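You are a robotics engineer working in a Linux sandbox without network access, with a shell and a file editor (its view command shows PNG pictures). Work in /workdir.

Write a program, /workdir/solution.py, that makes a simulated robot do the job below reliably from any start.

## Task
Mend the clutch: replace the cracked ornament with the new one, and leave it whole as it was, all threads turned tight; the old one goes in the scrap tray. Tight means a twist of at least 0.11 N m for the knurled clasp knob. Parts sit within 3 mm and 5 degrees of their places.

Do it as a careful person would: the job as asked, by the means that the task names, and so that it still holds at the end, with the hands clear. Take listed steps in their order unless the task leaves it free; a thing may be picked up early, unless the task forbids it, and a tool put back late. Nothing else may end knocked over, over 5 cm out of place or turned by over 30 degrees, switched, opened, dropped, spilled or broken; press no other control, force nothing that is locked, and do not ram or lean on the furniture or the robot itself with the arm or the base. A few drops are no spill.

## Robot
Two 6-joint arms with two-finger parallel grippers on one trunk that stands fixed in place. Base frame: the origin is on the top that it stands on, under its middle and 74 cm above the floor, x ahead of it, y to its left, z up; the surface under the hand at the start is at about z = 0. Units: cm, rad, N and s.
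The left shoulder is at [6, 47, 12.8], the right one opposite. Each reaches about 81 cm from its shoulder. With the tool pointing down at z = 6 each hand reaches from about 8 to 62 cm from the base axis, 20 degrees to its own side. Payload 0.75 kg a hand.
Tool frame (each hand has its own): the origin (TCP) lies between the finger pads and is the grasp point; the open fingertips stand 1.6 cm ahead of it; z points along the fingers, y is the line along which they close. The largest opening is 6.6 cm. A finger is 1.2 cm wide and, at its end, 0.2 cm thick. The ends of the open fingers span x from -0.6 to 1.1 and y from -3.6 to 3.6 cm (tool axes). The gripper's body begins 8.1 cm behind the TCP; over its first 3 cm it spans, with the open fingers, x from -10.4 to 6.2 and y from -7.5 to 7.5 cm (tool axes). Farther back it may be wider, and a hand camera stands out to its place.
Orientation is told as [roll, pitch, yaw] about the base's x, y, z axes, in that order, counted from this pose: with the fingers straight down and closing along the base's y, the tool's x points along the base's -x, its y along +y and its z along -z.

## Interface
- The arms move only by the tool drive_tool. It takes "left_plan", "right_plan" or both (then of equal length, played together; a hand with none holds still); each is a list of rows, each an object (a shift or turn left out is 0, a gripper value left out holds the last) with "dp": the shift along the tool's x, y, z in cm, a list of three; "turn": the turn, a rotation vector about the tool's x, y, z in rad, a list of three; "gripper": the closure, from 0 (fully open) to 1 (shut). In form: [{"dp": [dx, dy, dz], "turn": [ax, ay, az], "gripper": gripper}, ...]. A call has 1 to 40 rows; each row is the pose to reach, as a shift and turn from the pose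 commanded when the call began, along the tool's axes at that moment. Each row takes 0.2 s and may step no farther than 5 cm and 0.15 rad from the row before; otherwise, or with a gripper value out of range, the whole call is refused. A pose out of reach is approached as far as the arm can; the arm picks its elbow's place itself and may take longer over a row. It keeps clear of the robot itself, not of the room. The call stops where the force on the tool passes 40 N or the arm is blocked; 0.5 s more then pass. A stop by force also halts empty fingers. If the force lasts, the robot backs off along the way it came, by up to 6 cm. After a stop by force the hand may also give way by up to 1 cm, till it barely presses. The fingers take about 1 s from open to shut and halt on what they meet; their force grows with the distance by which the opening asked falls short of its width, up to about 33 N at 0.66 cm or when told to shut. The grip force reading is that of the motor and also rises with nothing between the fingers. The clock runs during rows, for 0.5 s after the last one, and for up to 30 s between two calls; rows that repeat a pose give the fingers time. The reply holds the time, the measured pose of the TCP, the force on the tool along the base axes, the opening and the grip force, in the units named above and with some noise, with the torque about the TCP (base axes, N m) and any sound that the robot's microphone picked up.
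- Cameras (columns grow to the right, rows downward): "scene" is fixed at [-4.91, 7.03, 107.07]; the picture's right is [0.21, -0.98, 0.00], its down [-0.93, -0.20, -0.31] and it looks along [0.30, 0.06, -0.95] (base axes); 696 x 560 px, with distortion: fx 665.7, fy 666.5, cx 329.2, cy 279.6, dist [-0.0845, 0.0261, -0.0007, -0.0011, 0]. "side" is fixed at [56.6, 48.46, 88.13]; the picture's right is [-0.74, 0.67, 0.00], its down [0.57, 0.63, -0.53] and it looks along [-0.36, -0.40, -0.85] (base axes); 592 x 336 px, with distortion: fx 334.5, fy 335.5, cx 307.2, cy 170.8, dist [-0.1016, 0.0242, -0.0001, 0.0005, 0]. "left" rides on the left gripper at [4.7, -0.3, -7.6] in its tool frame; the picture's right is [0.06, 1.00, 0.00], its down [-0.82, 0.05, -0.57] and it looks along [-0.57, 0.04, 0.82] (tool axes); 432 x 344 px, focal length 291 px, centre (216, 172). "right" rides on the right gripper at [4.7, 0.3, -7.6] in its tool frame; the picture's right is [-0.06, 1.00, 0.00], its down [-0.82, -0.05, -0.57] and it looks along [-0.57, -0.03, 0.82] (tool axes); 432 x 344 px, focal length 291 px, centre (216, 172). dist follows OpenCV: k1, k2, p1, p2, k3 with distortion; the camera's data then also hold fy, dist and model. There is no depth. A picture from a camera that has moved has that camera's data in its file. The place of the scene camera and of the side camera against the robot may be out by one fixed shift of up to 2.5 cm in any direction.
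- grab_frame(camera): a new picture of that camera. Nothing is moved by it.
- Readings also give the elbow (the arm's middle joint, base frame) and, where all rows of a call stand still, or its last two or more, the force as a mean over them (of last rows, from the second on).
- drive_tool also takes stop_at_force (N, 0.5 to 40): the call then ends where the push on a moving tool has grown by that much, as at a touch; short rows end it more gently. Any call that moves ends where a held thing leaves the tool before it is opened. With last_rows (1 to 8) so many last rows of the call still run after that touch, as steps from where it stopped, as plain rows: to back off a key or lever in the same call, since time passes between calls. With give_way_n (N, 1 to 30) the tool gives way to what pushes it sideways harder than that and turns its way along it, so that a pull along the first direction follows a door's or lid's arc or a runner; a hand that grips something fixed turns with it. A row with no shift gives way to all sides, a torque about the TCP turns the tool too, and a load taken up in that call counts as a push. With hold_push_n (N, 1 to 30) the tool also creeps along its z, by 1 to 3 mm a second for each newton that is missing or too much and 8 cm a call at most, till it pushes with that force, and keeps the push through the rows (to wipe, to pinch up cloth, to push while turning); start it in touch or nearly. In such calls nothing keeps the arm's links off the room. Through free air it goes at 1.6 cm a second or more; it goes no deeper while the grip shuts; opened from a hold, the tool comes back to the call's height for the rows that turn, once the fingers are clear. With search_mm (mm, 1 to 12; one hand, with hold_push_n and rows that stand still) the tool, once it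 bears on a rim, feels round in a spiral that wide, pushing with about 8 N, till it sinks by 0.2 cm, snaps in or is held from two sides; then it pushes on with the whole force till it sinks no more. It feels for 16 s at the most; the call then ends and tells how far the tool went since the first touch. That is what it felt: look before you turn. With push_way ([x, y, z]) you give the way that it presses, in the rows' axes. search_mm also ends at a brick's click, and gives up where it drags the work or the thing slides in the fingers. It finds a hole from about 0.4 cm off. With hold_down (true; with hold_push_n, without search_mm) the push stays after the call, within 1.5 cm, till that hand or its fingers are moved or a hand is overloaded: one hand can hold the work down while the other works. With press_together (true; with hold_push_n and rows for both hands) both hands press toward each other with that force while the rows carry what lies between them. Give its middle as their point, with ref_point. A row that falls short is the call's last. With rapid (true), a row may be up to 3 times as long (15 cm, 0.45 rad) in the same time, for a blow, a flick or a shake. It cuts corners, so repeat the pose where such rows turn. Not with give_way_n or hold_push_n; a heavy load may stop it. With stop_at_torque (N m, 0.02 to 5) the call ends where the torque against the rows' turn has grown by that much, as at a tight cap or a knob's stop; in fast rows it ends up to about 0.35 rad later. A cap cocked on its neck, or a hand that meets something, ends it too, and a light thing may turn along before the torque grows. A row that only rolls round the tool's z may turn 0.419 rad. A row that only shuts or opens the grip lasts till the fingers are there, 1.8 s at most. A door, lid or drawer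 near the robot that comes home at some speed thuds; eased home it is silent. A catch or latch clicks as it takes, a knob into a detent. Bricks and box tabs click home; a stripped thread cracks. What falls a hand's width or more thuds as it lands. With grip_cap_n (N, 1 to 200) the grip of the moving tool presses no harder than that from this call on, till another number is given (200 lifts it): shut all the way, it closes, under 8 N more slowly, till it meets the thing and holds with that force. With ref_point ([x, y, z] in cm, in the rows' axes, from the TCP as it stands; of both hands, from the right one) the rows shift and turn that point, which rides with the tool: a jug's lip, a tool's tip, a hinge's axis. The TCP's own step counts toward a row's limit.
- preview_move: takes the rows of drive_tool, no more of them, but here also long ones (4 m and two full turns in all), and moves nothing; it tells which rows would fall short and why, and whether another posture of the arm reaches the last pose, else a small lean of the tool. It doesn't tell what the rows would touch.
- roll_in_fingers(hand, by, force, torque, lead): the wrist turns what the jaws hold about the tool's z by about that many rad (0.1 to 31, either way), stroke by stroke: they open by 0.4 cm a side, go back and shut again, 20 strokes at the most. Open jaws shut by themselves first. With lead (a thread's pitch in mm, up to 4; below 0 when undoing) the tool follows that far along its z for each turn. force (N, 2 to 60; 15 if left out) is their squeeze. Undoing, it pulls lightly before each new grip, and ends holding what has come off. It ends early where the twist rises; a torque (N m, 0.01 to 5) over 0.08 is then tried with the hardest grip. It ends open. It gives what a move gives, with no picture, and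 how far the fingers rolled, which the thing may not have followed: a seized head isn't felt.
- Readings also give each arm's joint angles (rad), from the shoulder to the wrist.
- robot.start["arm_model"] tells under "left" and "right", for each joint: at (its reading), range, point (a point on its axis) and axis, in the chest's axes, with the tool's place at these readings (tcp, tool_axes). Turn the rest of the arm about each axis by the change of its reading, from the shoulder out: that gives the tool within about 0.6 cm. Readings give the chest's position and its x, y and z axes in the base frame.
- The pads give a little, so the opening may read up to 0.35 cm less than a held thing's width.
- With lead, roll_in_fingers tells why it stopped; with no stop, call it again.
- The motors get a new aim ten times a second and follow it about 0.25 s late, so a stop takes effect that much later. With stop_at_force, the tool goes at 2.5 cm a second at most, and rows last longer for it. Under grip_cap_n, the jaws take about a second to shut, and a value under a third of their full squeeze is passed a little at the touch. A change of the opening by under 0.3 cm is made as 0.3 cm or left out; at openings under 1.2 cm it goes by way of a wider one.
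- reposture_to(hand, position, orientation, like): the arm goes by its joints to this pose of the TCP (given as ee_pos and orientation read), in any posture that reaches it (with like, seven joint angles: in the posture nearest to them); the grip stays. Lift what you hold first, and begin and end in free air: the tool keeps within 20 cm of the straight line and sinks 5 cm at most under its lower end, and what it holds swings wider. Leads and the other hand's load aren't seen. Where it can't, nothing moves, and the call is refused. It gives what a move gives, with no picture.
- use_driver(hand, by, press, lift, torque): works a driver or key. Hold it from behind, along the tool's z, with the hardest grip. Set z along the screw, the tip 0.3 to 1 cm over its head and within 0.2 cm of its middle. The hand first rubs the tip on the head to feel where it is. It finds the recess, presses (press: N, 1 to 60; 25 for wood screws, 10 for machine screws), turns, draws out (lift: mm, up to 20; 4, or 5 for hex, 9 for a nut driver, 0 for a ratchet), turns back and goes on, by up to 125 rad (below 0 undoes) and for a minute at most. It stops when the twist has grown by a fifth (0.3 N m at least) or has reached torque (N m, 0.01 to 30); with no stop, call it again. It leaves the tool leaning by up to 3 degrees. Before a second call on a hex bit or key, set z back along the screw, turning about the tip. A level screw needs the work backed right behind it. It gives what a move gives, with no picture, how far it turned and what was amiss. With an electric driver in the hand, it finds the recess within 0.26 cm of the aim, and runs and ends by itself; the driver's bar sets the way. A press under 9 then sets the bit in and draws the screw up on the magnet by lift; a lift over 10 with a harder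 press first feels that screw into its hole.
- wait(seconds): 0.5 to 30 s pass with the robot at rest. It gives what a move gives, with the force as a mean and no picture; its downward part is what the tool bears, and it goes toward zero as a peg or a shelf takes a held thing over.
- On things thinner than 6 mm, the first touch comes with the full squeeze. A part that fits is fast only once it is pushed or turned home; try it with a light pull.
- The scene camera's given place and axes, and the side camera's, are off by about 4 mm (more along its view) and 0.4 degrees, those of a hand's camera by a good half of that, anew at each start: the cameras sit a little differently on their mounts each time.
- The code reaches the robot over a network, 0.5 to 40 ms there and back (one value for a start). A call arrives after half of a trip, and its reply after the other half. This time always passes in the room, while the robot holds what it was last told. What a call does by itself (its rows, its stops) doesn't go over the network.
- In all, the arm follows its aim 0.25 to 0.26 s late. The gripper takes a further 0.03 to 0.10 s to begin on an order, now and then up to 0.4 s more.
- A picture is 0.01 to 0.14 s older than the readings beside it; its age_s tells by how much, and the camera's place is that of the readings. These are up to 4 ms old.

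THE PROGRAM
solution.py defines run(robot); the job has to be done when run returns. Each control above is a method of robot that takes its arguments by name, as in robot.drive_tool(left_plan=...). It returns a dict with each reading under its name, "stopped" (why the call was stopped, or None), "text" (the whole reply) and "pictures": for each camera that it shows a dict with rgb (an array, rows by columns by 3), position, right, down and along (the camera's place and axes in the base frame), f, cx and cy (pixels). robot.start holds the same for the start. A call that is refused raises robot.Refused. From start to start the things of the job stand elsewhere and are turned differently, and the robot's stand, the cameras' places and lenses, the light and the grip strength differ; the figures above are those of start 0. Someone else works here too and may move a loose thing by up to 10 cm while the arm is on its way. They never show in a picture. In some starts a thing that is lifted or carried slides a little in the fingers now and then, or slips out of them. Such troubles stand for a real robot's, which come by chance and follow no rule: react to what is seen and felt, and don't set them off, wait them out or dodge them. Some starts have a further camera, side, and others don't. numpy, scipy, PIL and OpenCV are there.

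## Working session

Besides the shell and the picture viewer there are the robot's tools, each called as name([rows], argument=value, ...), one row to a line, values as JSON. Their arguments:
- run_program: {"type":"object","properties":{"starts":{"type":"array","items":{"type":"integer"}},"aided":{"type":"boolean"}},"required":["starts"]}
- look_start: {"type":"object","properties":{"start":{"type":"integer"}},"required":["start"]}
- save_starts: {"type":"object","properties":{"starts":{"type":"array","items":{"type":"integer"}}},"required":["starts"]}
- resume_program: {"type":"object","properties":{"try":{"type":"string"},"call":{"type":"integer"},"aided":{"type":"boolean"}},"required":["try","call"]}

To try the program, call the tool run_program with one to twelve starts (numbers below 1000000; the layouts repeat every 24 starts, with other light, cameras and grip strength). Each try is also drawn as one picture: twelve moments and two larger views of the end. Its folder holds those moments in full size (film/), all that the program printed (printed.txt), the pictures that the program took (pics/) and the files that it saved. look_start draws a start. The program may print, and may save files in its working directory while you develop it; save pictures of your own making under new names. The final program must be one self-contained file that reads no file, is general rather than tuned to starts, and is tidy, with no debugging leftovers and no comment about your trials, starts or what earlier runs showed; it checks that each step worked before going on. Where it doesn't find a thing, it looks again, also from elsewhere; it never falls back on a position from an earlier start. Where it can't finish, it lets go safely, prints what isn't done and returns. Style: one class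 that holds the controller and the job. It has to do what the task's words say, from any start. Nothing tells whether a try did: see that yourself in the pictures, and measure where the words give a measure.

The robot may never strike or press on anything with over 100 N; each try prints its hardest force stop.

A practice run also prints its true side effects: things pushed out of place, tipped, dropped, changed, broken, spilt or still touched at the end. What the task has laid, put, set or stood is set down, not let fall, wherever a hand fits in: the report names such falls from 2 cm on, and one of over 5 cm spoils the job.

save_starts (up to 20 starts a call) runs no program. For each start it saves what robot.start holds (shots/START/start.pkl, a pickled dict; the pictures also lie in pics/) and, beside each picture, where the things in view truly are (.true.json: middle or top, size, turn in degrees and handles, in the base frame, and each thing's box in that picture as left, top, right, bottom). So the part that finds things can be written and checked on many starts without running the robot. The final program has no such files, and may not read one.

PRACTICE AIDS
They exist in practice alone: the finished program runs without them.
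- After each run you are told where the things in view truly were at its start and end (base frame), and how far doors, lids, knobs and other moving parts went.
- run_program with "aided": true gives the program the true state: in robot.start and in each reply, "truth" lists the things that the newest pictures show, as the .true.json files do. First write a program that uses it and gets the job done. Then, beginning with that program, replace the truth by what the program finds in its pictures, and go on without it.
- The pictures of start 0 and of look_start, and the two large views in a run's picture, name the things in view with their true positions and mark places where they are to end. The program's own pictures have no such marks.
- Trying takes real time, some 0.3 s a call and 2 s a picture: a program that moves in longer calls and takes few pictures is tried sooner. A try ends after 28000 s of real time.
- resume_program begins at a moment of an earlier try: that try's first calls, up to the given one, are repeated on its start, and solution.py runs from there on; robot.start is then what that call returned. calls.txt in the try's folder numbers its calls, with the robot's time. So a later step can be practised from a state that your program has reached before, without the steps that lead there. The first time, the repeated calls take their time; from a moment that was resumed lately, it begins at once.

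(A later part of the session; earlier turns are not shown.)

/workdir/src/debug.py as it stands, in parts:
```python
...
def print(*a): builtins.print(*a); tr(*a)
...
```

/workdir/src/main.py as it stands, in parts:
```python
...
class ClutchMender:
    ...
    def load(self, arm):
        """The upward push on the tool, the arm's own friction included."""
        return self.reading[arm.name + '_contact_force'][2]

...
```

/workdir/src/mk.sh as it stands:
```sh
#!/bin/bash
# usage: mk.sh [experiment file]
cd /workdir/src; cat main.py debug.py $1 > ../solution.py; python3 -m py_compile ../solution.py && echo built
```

View /workdir/runs/059_start210/film.png

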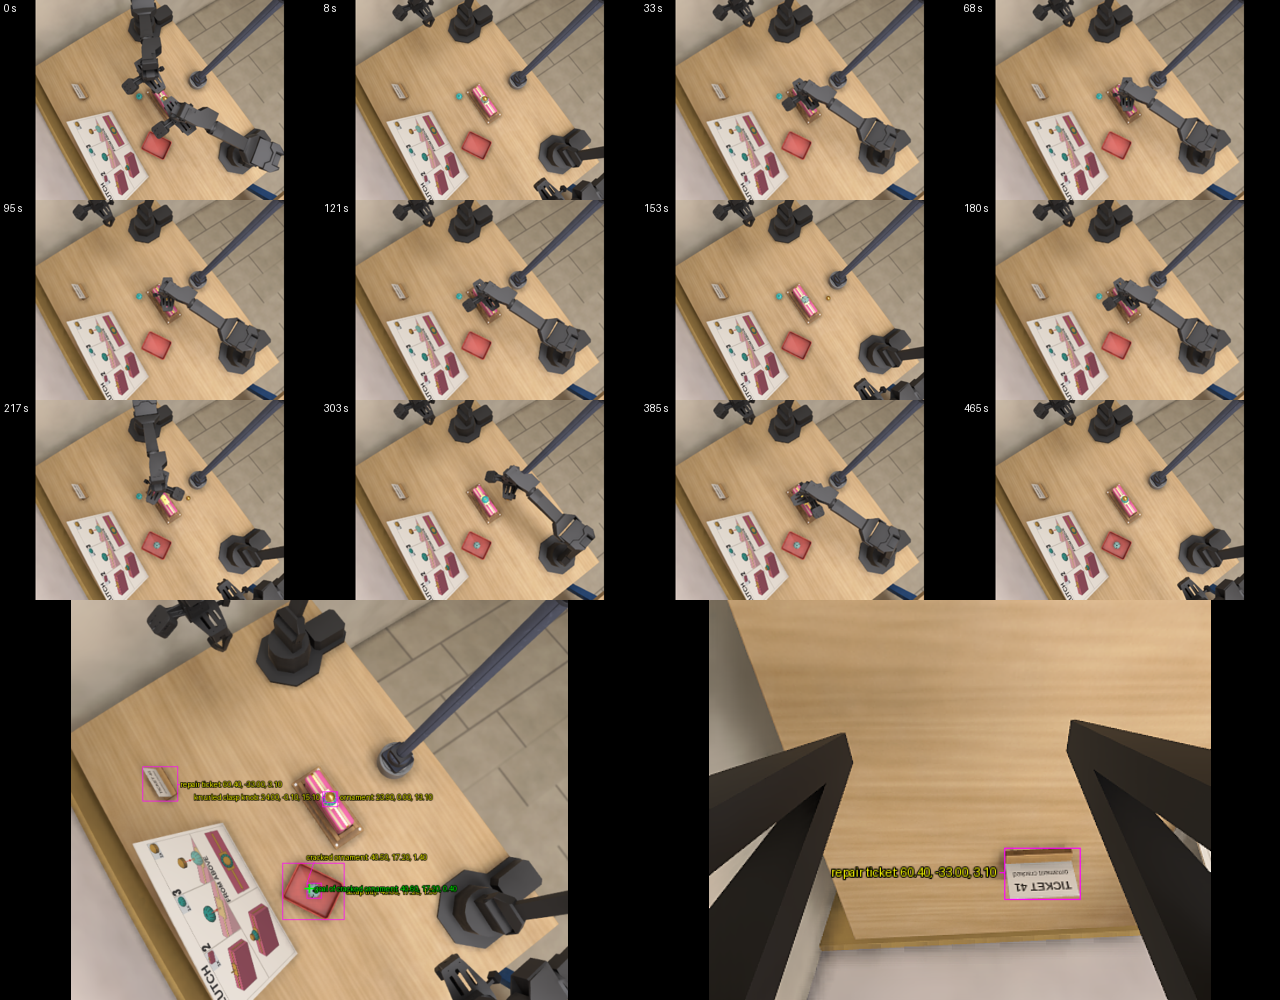

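```bash
cd /workdir; ls runs/059_start210; cat runs/059_start210/printed.txt; sed -n 60,130p runs/059_start210/calls.txt | cut -c1-200
```

```text
calls.txt
film
film.png
pics
printed.txt
solution.py
Could not take the knob off: the knob slipped out of the fingers.
The clutch is mended.
60 86.4 s drive_tool
61 87.5 s drive_tool
62 90.9 s drive_tool
63 91.8 s drive_tool
64 95.3 s drive_tool
65 96.3 s drive_tool
66 99.6 s drive_tool
67 100.5 s drive_tool
68 104.0 s drive_tool
69 105.1 s drive_tool
70 108.5 s drive_tool
71 109.4 s drive_tool
72 112.7 s drive_tool
73 113.5 s drive_tool
74 114.2 s drive_tool
75 115.3 s drive_tool
76 117.9 s drive_tool
77 118.6 s drive_tool
78 119.3 s drive_tool
79 120.1 s drive_tool
80 120.8 s drive_tool
81 121.6 s drive_tool
82 121.6 s grab_frame
83 122.5 s drive_tool
84 122.5 s grab_frame
85 124.1 s drive_tool
86 126.7 s drive_tool
87 128.2 s drive_tool
88 130.3 s wait
89 131.8 s drive_tool
90 133.8 s drive_tool
91 138.6 s drive_tool
92 140.7 s drive_tool
93 141.4 s drive_tool
94 145.6 s drive_tool
95 145.6 s grab_frame
96 148.4 s drive_tool
97 148.5 s grab_frame
98 152.8 s drive_tool
99 152.8 s grab_frame
100 153.0 s grab_frame
101 156.1 s drive_tool
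102 160.8 s drive_tool
103 161.9 s drive_tool
104 161.9 s grab_frame
105 162.9 s drive_tool
106 163.7 s drive_tool
107 163.7 s grab_frame
108 164.6 s drive_tool
109 165.3 s drive_tool
110 166.1 s drive_tool
111 166.9 s drive_tool
112 167.6 s drive_tool
113 168.4 s drive_tool
114 170.1 s drive_tool
115 170.8 s drive_tool
116 171.6 s drive_tool
117 172.3 s drive_tool
118 173.0 s drive_tool
119 173.1 s grab_frame
120 173.9 s drive_tool
121 174.7 s drive_tool
122 175.4 s drive_tool
123 176.2 s drive_tool
124 176.9 s drive_tool
125 177.8 s drive_tool
126 178.6 s drive_tool
127 179.3 s drive_tool
128 180.1 s drive_tool
129 180.8 s drive_tool
130 180.8 s grab_frame
```

run_program(starts=[218,219,220,221,222,223,224,225,226,227,228,229])

```text
start 218: the program ran to its end; ended at 655 s after 502 calls; force stops 0; side effects: none; picture: runs/060_start218/film.png
truly, at the start (base frame, cm): ornament middle [40.6, -8.0, 1.0], turned 121.0 degrees; knurled clasp knob middle [29.0, 0.0, 15.1], turned -90.0 degrees; cracked ornament middle [29.0, 0.0, 13.1], turned -90.0 degrees; scrap tray top [28.4, 34.4, 0.4], turned -128.0 degrees; box clutch middle [29.0, 0.0, 8.0], turned -90.0 degrees; scrap tray middle [28.4, 34.4, 1.3], turned -128.0 degrees; leaflet middle [60.1, -3.4, 13.3], turned -75.0 degrees
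truly, at the end (base frame, cm): ornament middle [29.0, 0.0, 13.1], turned 120.0 degrees; knurled clasp knob middle [29.0, 0.0, 15.1], turned 132.0 degrees; cracked ornament middle [29.4, 32.7, 1.4], turned -132.0 degrees; scrap tray top [28.4, 34.4, 0.4], turned -128.0 degrees; scrap tray middle [28.4, 34.4, 1.3], turned -128.0 degrees
Could not take the knob off: the knob slipped out of the fingers.
Could not screw the knob on tight: the knob slipped out of the fingers.
The clutch is mended.

start 219: the program ran to its end; ended at 451 s after 390 calls; force stops 0; side effects: none; picture: runs/060_start219/film.png
truly, at the start (base frame, cm): ornament middle [38.7, 0.3, 1.0], turned -6.0 degrees; knurled clasp knob middle [29.0, 5.0, 15.1], turned -90.0 degrees; cracked ornament middle [29.0, 5.0, 13.1], turned -90.0 degrees; scrap tray top [22.2, 28.2, 0.4], turned -68.0 degrees; box clutch middle [29.0, 5.0, 8.0], turned -90.0 degrees; scrap tray middle [22.2, 28.2, 1.3], turned -68.0 degrees; leaflet middle [61.2, 11.6, 13.3], turned -98.0 degrees
truly, at the end (base frame, cm): ornament middle [29.0, 5.0, 13.1], turned -2.0 degrees; knurled clasp knob middle [29.0, 4.9, 15.1], turned 71.0 degrees; cracked ornament middle [22.5, 27.9, 1.4], turned -112.0 degrees; scrap tray top [22.2, 28.2, 0.4], turned -68.0 degrees; scrap tray middle [22.2, 28.2, 1.3], turned -68.0 degrees
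The clutch is mended.

start 220: the program ran to its end; ended at 493 s after 381 calls; force stops 0; side effects: none; picture: runs/060_start220/film.png
truly, at the start (base frame, cm): ornament middle [43.3, -4.9, 1.0], turned -160.0 degrees; knurled clasp knob middle [24.0, 5.0, 15.1], turned -90.0 degrees; cracked ornament middle [24.0, 5.0, 13.1], turned -90.0 degrees; scrap tray top [35.0, 27.1, 0.4], turned -70.0 degrees; box clutch middle [24.0, 5.0, 8.0], turned -90.0 degrees; scrap tray middle [35.0, 27.1, 1.3], turned -70.0 degrees; leaflet middle [64.4, 10.0, 13.3], turned -95.0 degrees
truly, at the end (base frame, cm): ornament middle [23.9, 5.1, 13.1], turned 150.0 degrees; knurled clasp knob middle [24.0, 5.1, 15.1], turned -94.0 degrees; cracked ornament middle [34.5, 26.6, 1.4], turned -110.0 degrees; scrap tray top [35.0, 27.1, 0.4], turned -70.0 degrees; scrap tray middle [35.0, 27.1, 1.3], turned -70.0 degrees
The clutch is mended.

start 221: the program ran to its end; ended at 461 s after 385 calls; force stops 0; side effects: none; picture: runs/060_start221/film.png
truly, at the start (base frame, cm): ornament middle [27.6, -13.5, 1.0], turned -17.0 degrees; knurled clasp knob middle [24.0, 5.0, 15.1], turned -90.0 degrees; cracked ornament middle [24.0, 5.0, 13.1], turned -90.0 degrees; scrap tray top [23.8, 33.3, 0.4], turned -110.0 degrees; scrap tray middle [23.8, 33.3, 1.3], turned -110.0 degrees; box clutch middle [24.0, 5.0, 8.0], turned -90.0 degrees; leaflet middle [63.5, 8.8, 13.3], turned -97.0 degrees
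truly, at the end (base frame, cm): ornament middle [24.0, 5.0, 13.1], turned -63.0 degrees; knurled clasp knob middle [24.0, 5.0, 15.1], turned 47.0 degrees; cracked ornament middle [24.2, 32.7, 1.4], turned -130.0 degrees; scrap tray top [23.8, 33.3, 0.4], turned -110.0 degrees; scrap tray middle [23.8, 33.3, 1.3], turned -110.0 degrees
The clutch is mended.

start 222: the program ran to its end; ended at 537 s after 437 calls; force stops 0; side effects: none; picture: runs/060_start222/film.png
truly, at the start (base frame, cm): ornament middle [16.6, -20.5, 1.0], turned 36.0 degrees; knurled clasp knob middle [24.0, 0.0, 15.1], turned -90.0 degrees; cracked ornament middle [24.0, 0.0, 13.1], turned -90.0 degrees; scrap tray top [17.6, 25.8, 0.4], turned -79.0 degrees; box clutch middle [24.0, 0.0, 8.0], turned -90.0 degrees; scrap tray middle [17.6, 25.8, 1.3], turned -79.0 degrees
truly, at the end (base frame, cm): ornament middle [24.0, -0.1, 13.1], turned -28.0 degrees; knurled clasp knob middle [24.0, 0.0, 15.1], turned -76.0 degrees; cracked ornament middle [18.4, 25.5, 1.4], turned -116.0 degrees; scrap tray top [17.6, 25.8, 0.4], turned -79.0 degrees; scrap tray middle [17.6, 25.8, 1.3], turned -79.0 degrees; repair ticket middle [60.4, -33.0, 3.1], turned -90.0 degrees
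The clutch is mended.

start 223: the program ran to its end; ended at 459 s after 355 calls; force stops 0; side effects: none; picture: runs/060_start223/film.png
truly, at the start (base frame, cm): ornament middle [27.1, 11.7, 1.0], turned -75.0 degrees; knurled clasp knob middle [11.0, 10.0, 15.1], turned 90.0 degrees; cracked ornament middle [11.0, 10.0, 13.1], turned 90.0 degrees; scrap tray top [19.7, -13.3, 0.4], turned 90.0 degrees; box clutch middle [11.0, 10.0, 8.0], turned 90.0 degrees
truly, at the end (base frame, cm): ornament middle [11.0, 10.0, 13.1], turned -29.0 degrees; knurled clasp knob middle [11.0, 10.1, 15.1], turned 59.0 degrees; cracked ornament middle [19.9, -13.7, 1.4], turned 8.0 degrees; scrap tray top [19.7, -13.3, 0.4], turned 90.0 degrees; scrap tray middle [19.7, -13.3, 1.3], turned 90.0 degrees; box clutch middle [11.0, 10.1, 8.0], turned 89.0 degrees
The clutch is mended.

start 224: the program ran to its end; ended at 501 s after 407 calls; force stops 0; side effects: none; picture: runs/060_start224/film.png
truly, at the start (base frame, cm): ornament middle [20.5, -18.1, 1.0], turned 101.0 degrees; knurled clasp knob middle [29.0, -5.0, 15.1], turned -90.0 degrees; cracked ornament middle [29.0, -5.0, 13.1], turned -90.0 degrees; scrap tray top [40.9, 22.8, 0.4], turned -60.0 degrees; box clutch middle [29.0, -5.0, 8.0], turned -90.0 degrees; scrap tray middle [40.9, 22.8, 1.3], turned -60.0 degrees
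truly, at the end (base frame, cm): ornament middle [29.0, -5.1, 13.1], turned 89.0 degrees; knurled clasp knob middle [29.0, -5.0, 15.1], turned -64.0 degrees; cracked ornament middle [41.1, 22.7, 1.4], turned -100.0 degrees; scrap tray top [40.9, 22.8, 0.4], turned -60.0 degrees; scrap tray middle [40.9, 22.8, 1.3], turned -60.0 degrees
The clutch is mended.

start 225: the program ran to its end; ended at 495 s after 428 calls; force stops 0; side effects: none; picture: runs/060_start225/film.png
truly, at the start (base frame, cm): ornament middle [18.8, -4.8, 1.0], turned 50.0 degrees; knurled clasp knob middle [29.0, 0.0, 15.1], turned -90.0 degrees; cracked ornament middle [29.0, 0.0, 13.1], turned -90.0 degrees; scrap tray top [38.7, 32.8, 0.4], turned -83.0 degrees; box clutch middle [29.0, 0.0, 8.0], turned -90.0 degrees; scrap tray middle [38.7, 32.8, 1.3], turned -83.0 degrees; leaflet middle [68.6, 12.6, 13.3], turned -86.0 degrees
truly, at the end (base frame, cm): ornament middle [29.0, 0.1, 13.1], turned -122.0 degrees; knurled clasp knob middle [29.0, 0.0, 15.1], turned -81.0 degrees; cracked ornament middle [38.0, 32.8, 1.4], turned -119.0 degrees; scrap tray top [38.7, 32.8, 0.4], turned -83.0 degrees; scrap tray middle [38.7, 32.8, 1.3], turned -83.0 degrees
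The clutch is mended.

start 226: the program ran to its end; ended at 445 s after 371 calls; force stops 0; side effects: none; picture: runs/060_start226/film.png
truly, at the start (base frame, cm): ornament middle [43.3, 0.7, 1.0], turned -177.0 degrees; knurled clasp knob middle [29.0, 10.0, 15.1], turned -90.0 degrees; cracked ornament middle [29.0, 10.0, 13.1], turned -90.0 degrees; scrap tray top [24.4, 36.5, 0.4], turned -84.0 degrees; scrap tray middle [24.4, 36.5, 1.3], turned -84.0 degrees; box clutch middle [29.0, 10.0, 8.0], turned -90.0 degrees; leaflet middle [63.1, 21.6, 13.3], turned -79.0 degrees
truly, at the end (base frame, cm): ornament middle [29.0, 10.0, 13.1], turned -114.0 degrees; knurled clasp knob middle [29.0, 10.0, 15.1], turned 56.0 degrees; cracked ornament middle [24.1, 35.8, 1.4], turned -115.0 degrees; scrap tray top [24.4, 36.5, 0.4], turned -84.0 degrees; scrap tray middle [24.4, 36.5, 1.3], turned -84.0 degrees; box clutch middle [29.0, 10.0, 8.0], turned -91.0 degrees
The clutch is mended.

start 227: the program ran to its end; ended at 430 s after 351 calls; force stops 0; side effects: none; picture: runs/060_start227/film.png
truly, at the start (base frame, cm): ornament middle [30.8, -15.4, 1.0], turned -24.0 degrees; knurled clasp knob middle [29.0, 10.0, 15.1], turned -90.0 degrees; cracked ornament middle [29.0, 10.0, 13.1], turned -90.0 degrees; scrap tray top [24.2, 35.5, 0.4], turned -68.0 degrees; scrap tray middle [24.2, 35.5, 1.3], turned -68.0 degrees; box clutch middle [29.0, 10.0, 8.0], turned -90.0 degrees
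truly, at the end (base frame, cm): ornament middle [29.1, 9.9, 13.1], turned 32.0 degrees; knurled clasp knob middle [29.0, 9.9, 15.1], turned 66.0 degrees; cracked ornament middle [23.5, 34.9, 1.4], turned -103.0 degrees; scrap tray top [24.2, 35.5, 0.4], turned -68.0 degrees; scrap tray middle [24.2, 35.5, 1.3], turned -68.0 degrees; box clutch middle [29.0, 9.9, 8.0], turned -91.0 degrees
The clutch is mended.

start 228: the program ran to its end; ended at 483 s after 387 calls; force stops 0; side effects: none; picture: runs/060_start228/film.png
truly, at the start (base frame, cm): ornament middle [15.7, -19.0, 1.0], turned 71.0 degrees; knurled clasp knob middle [29.0, 0.0, 15.1], turned -90.0 degrees; cracked ornament middle [29.0, 0.0, 13.1], turned -90.0 degrees; scrap tray top [21.6, 22.2, 0.4], turned -93.0 degrees; box clutch middle [29.0, 0.0, 8.0], turned -90.0 degrees; scrap tray middle [21.6, 22.2, 1.3], turned -93.0 degrees; leaflet middle [66.4, -2.2, 13.3], turned -92.0 degrees
truly, at the end (base frame, cm): ornament middle [29.0, -0.1, 13.1], turned 39.0 degrees; knurled clasp knob middle [29.0, -0.1, 15.1], turned -61.0 degrees; cracked ornament middle [22.7, 21.0, 1.4], turned -135.0 degrees; scrap tray top [21.9, 22.9, 0.4], turned -93.0 degrees; scrap tray middle [21.9, 22.9, 1.3], turned -93.0 degrees
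The clutch is mended.

start 229: the program ran to its end; ended at 449 s after 356 calls; force stops 0; side effects: none; picture: runs/060_start229/film.png
truly, at the start (base frame, cm): ornament middle [6.4, -16.5, 1.0], turned -71.0 degrees; knurled clasp knob middle [24.0, -10.0, 15.1], turned -90.0 degrees; cracked ornament middle [24.0, -10.0, 13.1], turned -90.0 degrees; scrap tray top [39.6, 17.4, 0.4], turned -72.0 degrees; box clutch middle [24.0, -10.0, 8.0], turned -90.0 degrees; scrap tray middle [39.6, 17.4, 1.3], turned -72.0 degrees; leaflet middle [62.3, -1.0, 13.3], turned -92.0 degrees
truly, at the end (base frame, cm): ornament middle [24.0, -9.9, 13.1], turned -148.0 degrees; knurled clasp knob middle [24.0, -9.9, 15.1], turned -65.0 degrees; cracked ornament middle [39.8, 16.5, 1.4], turned -77.0 degrees; scrap tray top [39.3, 17.8, 0.4], turned -72.0 degrees; box clutch middle [24.0, -9.9, 8.0], turned -91.0 degrees; scrap tray middle [39.3, 17.8, 1.3], turned -72.0 degrees; repair ticket middle [60.4, -43.0, 3.1], turned -90.0 degrees
The clutch is mended.
```

```bash
cd /workdir; ls runs/060_start228/pics | wc -l; ls runs/060_start228/pics | tail -30 | tr '\n' ' '; echo; cat src/debug.py | head -80; cat dev/pp.py
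```

```text
110
254_right.json 254_right.png 260_right.json 260_right.png 276_right.json 276_right.png 281_right.json 281_right.png 286_right.json 286_right.png 289_right.json 289_right.png 294_right.json 294_right.png 297_right.json 297_right.png 302_right.json 302_right.png 305_right.json 305_right.png 311_right.json 311_right.png 330_right.json 330_right.png 342_right.json 342_right.png 350_right.json 350_right.png 425_right.json 425_right.png 


# ================================================================ development wrapper
import pickle, sys, time, traceback
import builtins
TRACE = open('trace.txt', 'w')
def tr(*a): builtins.print(*a, file=TRACE, flush=True)
def print(*a): builtins.print(*a); tr(*a)
np.set_printoptions(precision=2, suppress=True, linewidth=200)
class Spy:
    def __init__(s, robot): s.r = robot; s.start = robot.start; s.Refused = robot.Refused; s.log = [('start', {}, robot.start)]; s.truth = {}; s.note(robot.start); s.t = 0
    def note(s, rep):
        for t in rep.get('truth', []):
            if 'centre' in t: s.truth[t['name']] = t
        s.t = rep.get('time', getattr(s, 't', 0))
    def __getattr__(s, name):
        def call(**k):
            rep = getattr(s.r, name)(**k); s.log.append((name, k, rep)); s.note(rep)
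            if rep.get('stopped') or any('reach' in key or 'sound' in key or 'hear' in key for key in rep): (tr if 'torque grew' in str(rep.get('stopped')) else print)('      !!', len(s.log) - 1 - s.__dict__.get('extra', 0), name, rep.get('stopped'), [(key[:60], rep[key]) for key in rep if 'reach' in key or 'sound' in key or 'hear' in key])
            return rep
        return call
def brief(v):
    if isinstance(v, SimpleNamespace):
        if hasattr(v, 'name'): return v.name
        return '{' + ' '.join(f'{k}={brief(x)}' for k, x in vars(v).items() if k not in ('covariance', 'tints', 'points', 'x')) + '}'
    if isinstance(v, np.ndarray): return f'T{v[:3, 3]}z{np.degrees(v[:2, 2]).round(1)}' if v.shape == (4, 4) else str(v) if v.size < 8 else '..'
    if isinstance(v, dict): return '..'
    if isinstance(v, (list, tuple)): return '[' + ','.join(brief(x) for x in v) + ']'
    if isinstance(v, (float, np.floating)): return f'{v:.2f}'
    return '..' if callable(v) else str(v)
FITS = []
_fit = fit_edges; _fs = fit_stones
def fit_edges(*a, **k):
    f = _fit(*a, **k); FITS.append(f); return f
def fit_stones(*a, **k):
    f = _fs(*a, **k); FITS[:] = [f]; return f
QUIET = set('play goal fit_resting angles tool opening grab holds drive follow move shift clearance look_up choose_yaw broadside aloft seat make_arm fit_clutch adopt fit_part views steer open_to twist load ease foot nearest in_tray roll fixed_view hand_view'.split())
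LEVEL = [0]; SNAPS = {}
def trace(name, fn):
    def w(self, *a, **k):
        n = len(self.robot.log); LEVEL[0] += 1; del FITS[:]; out = 'RAISED'
        arm = a[0] if a and hasattr(a[0], 'mount') else None
        if name.startswith(('watch', 'spot', 'stays', 'first')) and arm is not None: self.robot.log.append(('state', {'name': name}, {'state': pickle.dumps(arm), 'args': brief(a[1:])})); self.robot.extra = getattr(self.robot, '__dict__').get('extra', 0) + 1
        n -= self.robot.__dict__.get('extra', 0) - (1 if name.startswith(('watch', 'spot', 'stays', 'first')) and arm is not None else 0)
        if LEVEL[0] <= 4 and n - 1 not in SNAPS: SNAPS[n - 1] = pickle.dumps({k: v for k, v in vars(self).items() if k not in ('robot', 'table')} | {'reading': {k: v for k, v in self.reading.items() if k != 'pictures'}})
        try:
            out = fn(self, *a, **k); return out
        finally:
            LEVEL[0] -= 1; s = ''; r = self.reading; T = self.robot.truth
            if name.startswith(('watch', 'spot', 'stays', 'first', 'height')) and FITS:
                f = max(FITS, key=lambda f: f.hits); s += f' hits {f.hits:.0f} share {f.share:.2f}'
            if name in ('watch_clutch', 'first_sight') and arm.clutch is not None: s += f' clutch {brief(arm.clutch)} sd {np.sqrt(np.diag(arm.doubt))[12:15]}'
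            if name in ('spot', 'stays') and out is True:
                tn = {'knob': 'knurled clasp knob', 'new ornament': 'ornament'}.get(a[1].name, a[1].name); s += f' rest {a[1].place} axis {a[1].rest[:3, 2]}' + (f' TRUE {T[tn]["centre"]} tilt {T[tn]["tilt"]}' if tn in T else '')
            if name == 'calibrate': s += f' dq {np.degrees(arm.offsets)} floor {arm.floor:.2f}'
            if name in ('watch_held', 'watch_clutch', 'slide', 'stroke', 'grasp', 'centre') and arm.part and arm.clutch is not None:
                rel = inv(arm.clutch) @ self.tool(arm) @ arm.held
                if name == 'watch_held': s += f' held {brief(arm.held)}'
                tn = {'knob': 'knurled clasp knob', 'new ornament': 'ornament'}.get(arm.part.name, arm.part.name)
                if norm(rel[:2, 3]) < 3:
                    s += f' rel {(self.tool(arm) @ arm.held - arm.clutch)[:3, 3]} tilt {np.degrees(np.arccos(min(rel[2, 2], 1))):.1f}'
                    if tn in T and 'box clutch' in T and 'truth' in r: s += f' TRUE {np.array(T[tn]["centre"]) - T["box clutch"]["centre"] - (0, 0, 4.1)} tilt {T[tn]["tilt"]} yaw {T[tn]["yaw"]} cl {T["box clutch"]["centre"]} {T["box clutch"]["tilt"]}'
                elif tn in T and 'truth' in r: s += f' TRUE {T[tn]["centre"]} tilt {T[tn]["tilt"]}'
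            if name in ('stroke', 'grasp'): s += f' undone {self.undone:.1f} tw {self.twist(arm):.2f} open {self.opening(arm)} F {r[arm.name + "_contact_force"]} M {r[arm.name + "_moment"]}'
            if name == 'settle': s += f' miss {(self.tool(arm) - a[1])[:3, 3]} {np.degrees(turn_of(inv(a[1]) @ self.tool(arm)))}'
            m = len(self.robot.log) - self.robot.__dict__.get('extra', 0)
            if out == 'RAISED' if isinstance(out, str) else name != 'centre' or sys._getframe(1).f_code.co_name != 'slide': (print if name == 'tighten' else tr)(f'{"  " * LEVEL[0]}[{n}-{m - 1} t{self.robot.t:.0f}] {name}({",".join(brief(x) for x in a)}) -> {brief(out)}{s}')
    return w
for _n, _f in list(vars(ClutchMender).items()):
    if callable(_f) and not _n.startswith('_') and _n not in QUIET: setattr(ClutchMender, _n, trace(_n, _f))
def run(robot):
    spy = Spy(robot); t = time.time(); job = None
    try:
        if 'RESUME' in globals():
            job = ClutchMender.__new__(ClutchMender); job.robot = spy; vars(job).update(pickle.load(open(f'/workdir/runs/{RESUME[0]}/job.pkl', 'rb')))
            if len(RESUME) > 1: vars(job).update(pickle.loads(pickle.load(open(f'/workdir/runs/{RESUME[0]}/snaps.pkl', 'rb'))[RESUME[1]]))
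            fresh = ClutchMender(SimpleNamespace(start=pickle.load(open(f'/workdir/runs/{RESUME[0]}/log.pkl', 'rb'))[0][2])); spy.log[0] = ('start', {}, fresh.reading)
            for key in ('old', 'new', 'knob'): vars(getattr(job, key)).update({k: v for k, v in vars(getattr(fresh, key)).items() if k != 'place'})
        else: job = ClutchMender(spy)
        (experiment if 'experiment' in globals() else ClutchMender.mend)(job)
import cv2,numpy as np,glob,sys
run,a,b=sys.argv[1],int(sys.argv[2]),int(sys.argv[3])
fs=[f for f in sorted(glob.glob(f'/workdir/runs/{run}/pics/*.png')) if a<=int(f.split('/')[-1].split('_')[0])<=b][:12]
ims=[]
for f in fs:
    im=cv2.resize(cv2.imread(f),(324,258),interpolation=cv2.INTER_AREA); cv2.putText(im,f.split('/')[-1],(3,14),0,0.5,(255,0,0),1); ims.append(im)
ims+=[np.zeros_like(ims[0])]*(-len(ims)%4)
cv2.imwrite('/tmp/m.png',np.vstack([np.hstack(ims[i:i+4]) for i in range(0,len(ims),4)]))
```

```bash
cd /workdir; cp solution.py src/main_v21.py; src/mk.sh
```

```text
built
```

run_program(starts=[226,228,206,221], aided=true)

```text
start 226: the program ran to its end; ended at 434 s after 360 calls; force stops 0; side effects: none; picture: runs/061_start226/film.png
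truly, at the start (base frame, cm): ornament middle [43.3, 0.7, 1.0], turned -177.0 degrees; knurled clasp knob middle [29.0, 10.0, 15.1], turned -90.0 degrees; cracked ornament middle [29.0, 10.0, 13.1], turned -90.0 degrees; scrap tray top [24.4, 36.5, 0.4], turned -84.0 degrees; scrap tray middle [24.4, 36.5, 1.3], turned -84.0 degrees; box clutch middle [29.0, 10.0, 8.0], turned -90.0 degrees; leaflet middle [63.1, 21.6, 13.3], turned -79.0 degrees
truly, at the end (base frame, cm): ornament middle [29.0, 10.2, 13.1], turned -119.0 degrees; knurled clasp knob middle [29.0, 10.1, 15.1], turned 42.0 degrees; cracked ornament middle [24.3, 35.7, 1.4], turned -114.0 degrees; scrap tray top [24.4, 36.5, 0.4], turned -84.0 degrees; scrap tray middle [24.4, 36.5, 1.3], turned -84.0 degrees; box clutch middle [29.0, 10.1, 8.0], turned -91.0 degrees
      [336-353 t424] tighten(left,1.00) -> 0.25
The clutch is mended.
real 358 cpu 22 sim 433.7

start 228: the program ran to its end; ended at 456 s after 390 calls; force stops 0; side effects: none; picture: runs/061_start228/film.png
truly, at the start (base frame, cm): ornament middle [15.7, -19.0, 1.0], turned 71.0 degrees; knurled clasp knob middle [29.0, 0.0, 15.1], turned -90.0 degrees; cracked ornament middle [29.0, 0.0, 13.1], turned -90.0 degrees; scrap tray top [21.6, 22.2, 0.4], turned -93.0 degrees; box clutch middle [29.0, 0.0, 8.0], turned -90.0 degrees; scrap tray middle [21.6, 22.2, 1.3], turned -93.0 degrees; leaflet middle [66.4, -2.2, 13.3], turned -92.0 degrees
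truly, at the end (base frame, cm): ornament middle [29.0, -0.1, 13.1], turned 19.0 degrees; knurled clasp knob middle [29.0, -0.1, 15.1], turned -84.0 degrees; cracked ornament middle [22.1, 21.2, 1.4], turned -135.0 degrees; scrap tray top [21.6, 22.2, 0.4], turned -93.0 degrees; scrap tray middle [21.6, 22.2, 1.3], turned -93.0 degrees
      [367-382 t445] tighten(right,1.00) -> 0.25
The clutch is mended.
real 375 cpu 25 sim 456.0

start 206: the program ran to its end; ended at 462 s after 391 calls; force stops 0; side effects: none; picture: runs/061_start206/film.png
truly, at the start (base frame, cm): ornament middle [17.5, -3.0, 1.0], turned -149.0 degrees; knurled clasp knob middle [29.0, 0.0, 15.1], turned -90.0 degrees; cracked ornament middle [29.0, 0.0, 13.1], turned -90.0 degrees; scrap tray top [22.8, 34.3, 0.4], turned -97.0 degrees; box clutch middle [29.0, 0.0, 8.0], turned -90.0 degrees; scrap tray middle [22.8, 34.3, 1.3], turned -97.0 degrees; leaflet middle [64.4, 3.2, 13.3], turned -83.0 degrees
truly, at the end (base frame, cm): ornament middle [28.9, 0.1, 13.1], turned 61.0 degrees; knurled clasp knob middle [28.9, 0.1, 15.1], turned 76.0 degrees; cracked ornament middle [22.4, 33.2, 1.4], turned -138.0 degrees; scrap tray top [22.8, 34.3, 0.4], turned -97.0 degrees; scrap tray middle [22.8, 34.3, 1.3], turned -97.0 degrees
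      [364-383 t451] tighten(left,1.00) -> 0.22
The clutch is mended.
real 370 cpu 25 sim 462.2

start 221: the program ran to its end; ended at 446 s after 371 calls; force stops 0; side effects: none; picture: runs/061_start221/film.png
truly, at the start (base frame, cm): ornament middle [27.6, -13.5, 1.0], turned -17.0 degrees; knurled clasp knob middle [24.0, 5.0, 15.1], turned -90.0 degrees; cracked ornament middle [24.0, 5.0, 13.1], turned -90.0 degrees; scrap tray top [23.8, 33.3, 0.4], turned -110.0 degrees; scrap tray middle [23.8, 33.3, 1.3], turned -110.0 degrees; box clutch middle [24.0, 5.0, 8.0], turned -90.0 degrees; leaflet middle [63.5, 8.8, 13.3], turned -97.0 degrees
truly, at the end (base frame, cm): ornament middle [23.9, 4.9, 13.1], turned -63.0 degrees; knurled clasp knob middle [24.0, 5.0, 15.1], turned 67.0 degrees; cracked ornament middle [24.3, 32.6, 1.4], turned -131.0 degrees; scrap tray top [23.8, 33.3, 0.4], turned -110.0 degrees; scrap tray middle [23.8, 33.3, 1.3], turned -110.0 degrees
      [344-364 t436] tighten(left,1.00) -> 0.23
The clutch is mended.
real 366 cpu 25 sim 445.9
```

```bash
cd /workdir; cat > dev/y1.py <<'EOF'
import pickle,sys
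for run in sys.argv[1:]:
    log=[e for e in pickle.load(open(f'/workdir/runs/{run}/log.pkl','rb')) if e[0]!='state']
    out=[];last=None
    for i,(n,k,r) in enumerate(log):
        for t in r.get('truth',[]):
            if t['name']=='ornament' and 'centre' in t and t['centre'][2]>10:
                v=(round(t['centre'][2],1),round(t['yaw']))
                if v!=last: out.append(f'{i}:z{v[0]}/{(v[1]+15)%30-15:+d}')
                last=v
    print(run,' '.join(out))
EOF
python3 dev/y1.py 061_start226 061_start228 061_start206 061_start221 058_start123 058_start155 058_start170 058_start174 058_start180 058_start192 058_start196 058_start202 058_start203 058_start204 058_start205 058_start90; grep -n "offer\|start_thread\|screw_home\|fit_new\|height_on" runs/061_start228/trace.txt | cut -c1-150
```

```text
061_start226 194:z19.6/+4 195:z19.7/+0 196:z19.6/+0 198:z17.6/+0 199:z17.3/+0 204:z17.2/+0 205:z16.9/+0 206:z16.4/+0 207:z16.3/+0 208:z16.0/+0 213:z15.8/+0 214:z15.7/+0 215:z15.5/+0 216:z15.3/+0 218:z15.1/+0 219:z14.9/+0 220:z14.7/+0 221:z14.4/+0 222:z14.2/+0 223:z14.1/+0 224:z13.8/+0 225:z13.5/+0 226:z13.2/+0 227:z13.1/+0 229:z13.1/+1 278:z13.1/+2 286:z13.1/+1 287:z13.2/+1 288:z13.4/+1 291:z13.5/+1 292:z13.7/+1 295:z13.3/+1 296:z13.1/+1 326:z13.2/+1 327:z13.1/+1 335:z13.1/+2 351:z13.1/+1
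061_start228 201:z19.2/+12 202:z19.9/+4 203:z18.5/+3 205:z16.8/+0 206:z17.2/+0 207:z17.5/+0 210:z17.2/+0 211:z17.1/+0 214:z16.8/+0 215:z16.7/+0 216:z16.3/+0 217:z16.2/+0 219:z16.1/+0 221:z15.9/+1 224:z15.8/+1 225:z15.5/+1 226:z15.2/+1 229:z15.1/+0 230:z14.8/+0 231:z14.5/+0 232:z14.4/+0 233:z14.0/+0 234:z13.7/+0 235:z13.5/+0 236:z13.3/+0 237:z13.1/+0 285:z13.1/-6 293:z13.1/-9 298:z13.1/-10 300:z13.2/-10 308:z13.3/-10 309:z13.6/-10 310:z13.8/-10 312:z13.7/-10 313:z13.3/-10 314:z13.2/-10 318:z13.1/-10 328:z13.1/-9 329:z13.2/-10 330:z13.1/-10 343:z13.2/-10 344:z13.1/-10 348:z13.2/-10 349:z13.1/-10 355:z13.3/-10 356:z13.4/-10 357:z13.1/-11 362:z13.3/-11 363:z13.1/-11 366:z13.1/-10 381:z13.1/-11
061_start206 202:z19.8/+1 203:z20.8/+8 204:z20.8/+1 205:z18.7/+0 207:z17.3/+0 208:z16.9/+0 209:z17.1/+0 210:z17.5/+0 212:z17.6/+0 213:z17.4/+0 214:z17.5/+0 215:z17.2/+0 216:z16.9/+0 217:z16.7/+0 218:z16.2/+0 219:z16.1/+0 221:z16.3/+0 222:z16.2/+0 223:z16.1/+0 227:z15.9/+0 228:z15.6/+0 230:z15.4/+0 235:z15.2/+0 237:z14.9/+0 238:z14.7/+0 239:z14.0/+0 240:z13.6/+0 241:z13.5/+0 242:z13.3/+0 243:z13.1/+0 248:z13.1/+1 307:z13.5/+1 311:z13.7/+1 314:z13.5/+1 315:z13.1/+1 346:z13.2/+1 347:z13.1/+1
061_start221 198:z19.7/-15 199:z20.1/+0 200:z18.5/+0 202:z16.5/+0 203:z17.0/+0 204:z17.9/+1 206:z18.1/+0 207:z18.0/+0 209:z17.0/+1 210:z17.1/+1 212:z16.6/+1 213:z16.1/+1 219:z15.8/+1 220:z15.7/+1 221:z15.5/+1 223:z15.4/+1 225:z15.1/+1 227:z14.5/+1 228:z14.3/+1 229:z14.1/+1 230:z13.8/+1 232:z13.3/+1 233:z13.1/+1 281:z13.1/-3 290:z13.1/-2 291:z13.1/-3 292:z13.3/-3 293:z13.4/-3 294:z13.5/-3 295:z14.0/-3 297:z14.1/-3 298:z14.0/-3 299:z13.5/-3 300:z13.2/-3 304:z13.1/-3 313:z13.2/-3 314:z13.1/-3 331:z13.2/-3 332:z13.1/-3 343:z13.1/-2 357:z13.1/-3
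058_start123 195:z20.2/-5 196:z20.3/+1 197:z19.2/+1 199:z17.6/+1 201:z17.4/+1 202:z17.1/+1 203:z16.7/+1 204:z16.4/+1 205:z16.1/+1 207:z15.9/+1 208:z15.7/+1 210:z15.4/+1 211:z15.3/+1 212:z15.2/+1 214:z15.0/+1 215:z14.6/+1 216:z14.4/+1 217:z14.2/+1 218:z14.0/+1 219:z13.6/+1 220:z13.3/+1 221:z13.2/+1 222:z13.1/+1 272:z13.1/+0 274:z13.1/+1 276:z13.3/+1 278:z13.7/+1 280:z13.8/+1 281:z13.6/+1 282:z13.4/+1 284:z13.2/+1 285:z13.1/+0 294:z13.1/+1 300:z13.1/+0 305:z13.1/+1 343:z13.1/+0
058_start155 199:z19.8/+6 200:z20.6/+0 201:z19.1/+0 204:z19.7/-7 263:z19.5/-4 264:z20.1/-8 265:z20.0/+0 266:z19.1/+0 268:z17.3/+1 269:z17.1/+0 270:z17.2/+0 271:z17.4/+0 274:z17.0/+0 275:z16.9/+0 276:z16.7/+0 277:z16.6/+0 278:z16.2/+0 281:z16.0/+0 283:z15.9/+0 284:z15.8/+0 286:z15.6/+0 287:z15.3/+0 289:z15.2/+0 290:z14.9/+0 291:z14.6/+0 292:z14.4/+0 293:z14.1/+0 294:z13.9/+0 295:z13.7/+0 296:z13.5/+0 297:z13.1/+0 390:z13.3/+0 392:z13.5/+0 393:z13.6/+0 397:z13.7/+0 399:z13.5/+0 400:z13.3/+0 401:z13.1/+0 416:z13.1/-1 427:z13.2/+0 428:z13.1/+0 433:z13.2/+0 434:z13.1/-1 437:z13.2/-1 438:z13.1/+0 441:z13.1/-1 445:z13.3/-1 446:z13.1/-1 450:z13.1/+0 464:z13.1/+0 465:z13.1/-1
058_start170 192:z21.3/+0 193:z19.6/+0 194:z19.3/+0 196:z16.5/+0 197:z16.6/+0 198:z17.6/+0 199:z17.7/+0 201:z17.8/+0 203:z17.1/+0 206:z16.9/+0 207:z16.3/+0 209:z16.2/+0 211:z16.1/+0 215:z15.7/+0 216:z15.3/+0 219:z14.8/+0 220:z14.5/+0 221:z14.3/+0 222:z14.2/+0 223:z13.8/+0 224:z13.4/+0 225:z13.2/+0 226:z13.1/+0 280:z13.2/+0 281:z13.1/+0 293:z13.2/+0 295:z13.3/+0 296:z13.6/+0 297:z13.8/+0 300:z13.7/+0 301:z13.2/+0 302:z13.1/+0 313:z13.1/-1 314:z13.1/+0 321:z13.1/-1 327:z13.2/+0 328:z13.1/+0 335:z13.3/+0 336:z13.1/+0 341:z13.2/+0 342:z13.1/+0 352:z13.4/+0 353:z13.1/+0
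058_start174 171:z19.6/+6 172:z20.1/+0 173:z19.4/+0 175:z17.0/+0 176:z16.8/+0 177:z17.5/+0 180:z17.1/+0 181:z17.0/+0 182:z16.7/+0 183:z16.4/+0 184:z16.2/+0 186:z16.0/+0 191:z15.9/+0 192:z15.8/+0 193:z15.5/+0 194:z15.2/+0 196:z14.7/+0 197:z14.5/+0 198:z14.3/+0 199:z14.0/+0 200:z13.7/+0 202:z13.6/+0 203:z13.1/+0 477:z13.1/-1 488:z13.3/-1 490:z13.5/-1 491:z13.6/-1 492:z13.7/-1 493:z14.0/-1 497:z13.5/-1 498:z13.3/-1 499:z13.2/-1 500:z13.1/-1 518:z13.2/-1 519:z13.1/-1 535:z13.2/-1 536:z13.1/-1 541:z13.2/-1 542:z13.1/-1 549:z13.1/+0 562:z13.1/-1
058_start180 188:z19.5/+12 189:z20.4/+1 190:z18.9/+0 192:z16.4/+0 193:z17.4/+0 194:z17.7/+0 196:z17.5/+0 197:z17.0/+0 198:z16.8/+0 199:z16.5/+0 200:z16.4/+0 201:z16.1/+0 204:z16.0/+0 206:z16.3/+0 207:z16.2/+0 210:z16.1/+0 211:z16.0/+0 212:z15.8/+0 213:z15.0/+0 215:z15.1/+0 217:z14.8/+0 218:z14.6/+0 219:z14.3/+0 220:z13.9/+0 221:z13.6/+0 222:z13.3/+0 223:z13.1/+0 229:z13.1/+1 312:z13.2/+7 313:z13.1/+7 324:z13.1/+6 326:z13.4/+6 327:z13.6/+6 329:z14.0/+6 332:z13.3/+6 333:z13.2/+6 334:z13.1/+7 351:z13.1/+6 360:z13.2/+6 361:z13.1/+6 378:z13.1/+7 379:z13.1/+6 388:z13.1/+7 402:z13.1/+6
058_start192 188:z20.4/+2 189:z20.1/+0 190:z19.2/+1 192:z18.1/+0 193:z17.7/+0 194:z17.6/+0 195:z17.3/+0 196:z16.9/-1 197:z16.7/-1 198:z16.4/-1 199:z16.1/-1 201:z16.0/-1 202:z15.7/-1 203:z15.6/-1 204:z15.4/+0 205:z15.3/-1 207:z14.9/-1 208:z14.6/+0 209:z14.2/-1 210:z14.0/-1 211:z13.8/-1 212:z13.5/-1 213:z13.2/-1 214:z13.1/-1 268:z13.2/-1 269:z13.5/-1 270:z13.7/-1 272:z13.6/-1 273:z13.4/-1 274:z13.3/-1 275:z13.1/-1 288:z13.2/-1 289:z13.1/-1 306:z13.2/-1 307:z13.1/-1 318:z13.1/+0
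058_start196 213:z20.7/-9 214:z20.3/+5 297:z19.4/+7 298:z20.3/+0 299:z19.2/+0 301:z17.5/+0 302:z17.4/+0 303:z17.2/+0 304:z16.9/+0 305:z16.5/+0 306:z16.3/+0 307:z16.2/+0 309:z16.0/+0 311:z15.9/+0 312:z15.6/+0 313:z15.5/+0 314:z15.4/+0 315:z15.2/+0 317:z14.8/+0 318:z14.5/+0 319:z14.3/+0 320:z14.1/+0 321:z13.7/+0 322:z13.5/+0 323:z13.2/+0 324:z13.1/+0 386:z13.2/+0 387:z13.3/+0 388:z13.6/+0 391:z13.4/+0 392:z13.1/+0 407:z13.2/+0 408:z13.1/+0 430:z13.1/-1 436:z13.1/+0 444:z13.2/+0 445:z13.1/+0
058_start202 175:z20.4/+8 176:z20.1/+0 177:z19.5/+0 179:z17.6/+0 181:z17.1/+0 182:z17.0/+0 183:z16.6/+0 184:z16.4/+0 186:z16.2/+0 188:z16.1/+0 191:z15.9/+0 192:z15.7/+0 193:z15.5/+0 194:z15.3/+0 196:z15.1/+0 197:z14.7/+0 198:z14.4/+0 199:z14.0/+0 200:z13.8/+0 201:z13.6/+0 202:z13.3/+0 203:z13.1/+1 204:z13.1/+0 206:z13.1/+1 262:z13.3/+1 263:z13.4/+1 264:z13.5/+1 265:z13.8/+1 269:z13.5/+1 270:z13.4/+1 271:z13.2/+1 273:z13.1/+1 281:z13.2/+1 282:z13.1/+1 309:z13.1/+2 323:z13.1/+1 333:z13.1/+2 348:z13.1/+1 358:z13.1/+2 371:z13.1/+1 381:z13.1/+2 394:z13.1/+1 402:z13.1/+2 416:z13.1/+1 426:z13.1/+2 441:z13.1/+1 451:z13.1/+2 464:z13.1/+1 480:z13.1/+2 496:z13.1/+1
058_start203 196:z21.9/+5 197:z19.2/-1 198:z19.2/+0 200:z17.8/-1 201:z17.5/-1 203:z17.1/-1 204:z16.9/+0 205:z17.0/-1 206:z16.8/-1 207:z16.5/-1 209:z16.2/-1 210:z15.9/-1 212:z15.8/-1 214:z15.7/-1 215:z15.6/-1 216:z15.5/-1 217:z15.3/-1 218:z15.2/-1 220:z14.9/-1 221:z14.5/-1 222:z14.2/-1 223:z13.9/-1 224:z13.7/-1 225:z13.3/-1 226:z13.1/-1 227:z13.1/-2 228:z13.2/-1 230:z13.1/-2 286:z13.2/-2 288:z13.3/-2 289:z13.5/-2 290:z13.8/-2 293:z13.7/-2 294:z13.5/-2 295:z13.3/-2 296:z13.1/-2 309:z13.2/-2 310:z13.1/-2 324:z13.2/-2 325:z13.1/-2 328:z13.2/-2 329:z13.1/-2 338:z13.2/-1 339:z13.1/-2 356:z13.1/-3 364:z13.1/-1 378:z13.1/-3
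058_start204 213:z19.5/+12 214:z20.2/+1 215:z18.9/+1 217:z16.5/+0 218:z17.1/+0 219:z17.2/+0 220:z17.8/+0 222:z17.5/+0 223:z17.9/+0 224:z17.7/+0 227:z17.3/+0 229:z16.9/+0 230:z16.4/+0 231:z16.1/+0 235:z16.3/+0 236:z16.4/+0 237:z16.3/+0 238:z16.1/+0 241:z15.7/+0 242:z15.4/+0 243:z14.9/+0 245:z14.8/+0 248:z14.3/+0 249:z13.8/+0 250:z13.7/+0 251:z13.4/+0 253:z13.1/+0 322:z13.2/+0 323:z13.4/+0 324:z13.6/+0 327:z13.7/+0 328:z13.2/+0 329:z13.1/+0 339:z13.2/+0 340:z13.1/+0 346:z13.2/+0 347:z13.1/+2 365:z13.2/+2 366:z13.1/+3 369:z13.2/+3 370:z13.1/+3 376:z13.1/+4 391:z13.2/+3 395:z13.1/+3
058_start205 194:z19.6/-10 195:z20.4/+2 196:z19.3/+0 198:z17.6/-1 200:z17.3/-1 201:z16.8/-1 202:z16.6/-1 203:z16.3/+0 204:z16.1/+0 206:z15.9/+0 207:z15.8/+0 208:z15.5/+0 209:z15.4/+0 210:z15.3/+0 211:z14.9/+0 212:z14.6/+0 213:z14.3/+0 214:z14.1/+0 215:z13.9/+0 216:z13.7/+0 217:z13.4/+0 218:z13.1/+0 277:z13.1/+1 286:z13.2/+1 287:z13.5/+1 288:z13.6/+1 291:z13.5/+1 292:z13.3/+1 293:z13.1/+1 320:z13.2/+1 321:z13.1/+0 334:z13.1/-1 340:z13.1/+0 364:z13.1/-1
058_start90 218:z19.4/+10 219:z20.6/+0 220:z19.3/+0 221:z19.2/+0 222:z17.0/+0 224:z17.7/-1 225:z17.7/+0 226:z17.8/+0 228:z17.9/+0 229:z17.7/+0 230:z17.6/+0 232:z17.4/+0 233:z17.2/-1 234:z16.9/-1 235:z16.5/-1 237:z16.4/-1 239:z16.2/-1 240:z15.9/-1 245:z15.5/-1 246:z15.3/-1 248:z15.1/-1 249:z15.0/-1 250:z14.4/-1 251:z14.1/-1 253:z13.6/-1 254:z13.1/-1 356:z13.2/-2 357:z13.1/-2 365:z13.3/-2 366:z13.5/-2 367:z13.8/-2 370:z13.2/-2 372:z13.1/-2 401:z13.3/-2 402:z13.1/-1 406:z13.2/-1 407:z13.1/-1 414:z13.1/+0 428:z13.1/-1
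182:    [201-228 t260] offer(right,-0.09,0) -> None
187:    [243-244 t274] height_on_stud(right,new ornament) -> 0.08 hits 17 share 0.67
188:  [173-244 t274] fit_new_ornament(False) -> None
231:      [267-302 t325] offer(right,-0.09,0) -> None
239:    [267-317 t337] start_thread(right,-0.09) -> None
281:    [318-382 t445] screw_home(right) -> None
285:    [385-386 t450] height_on_stud(right,knob) -> 0.09 hits 116 share 0.97
```

```bash
cd /workdir; cp src/main.py solution.py; cmp solution.py runs/060_start229/solution.py && echo same
```

```text
same
```

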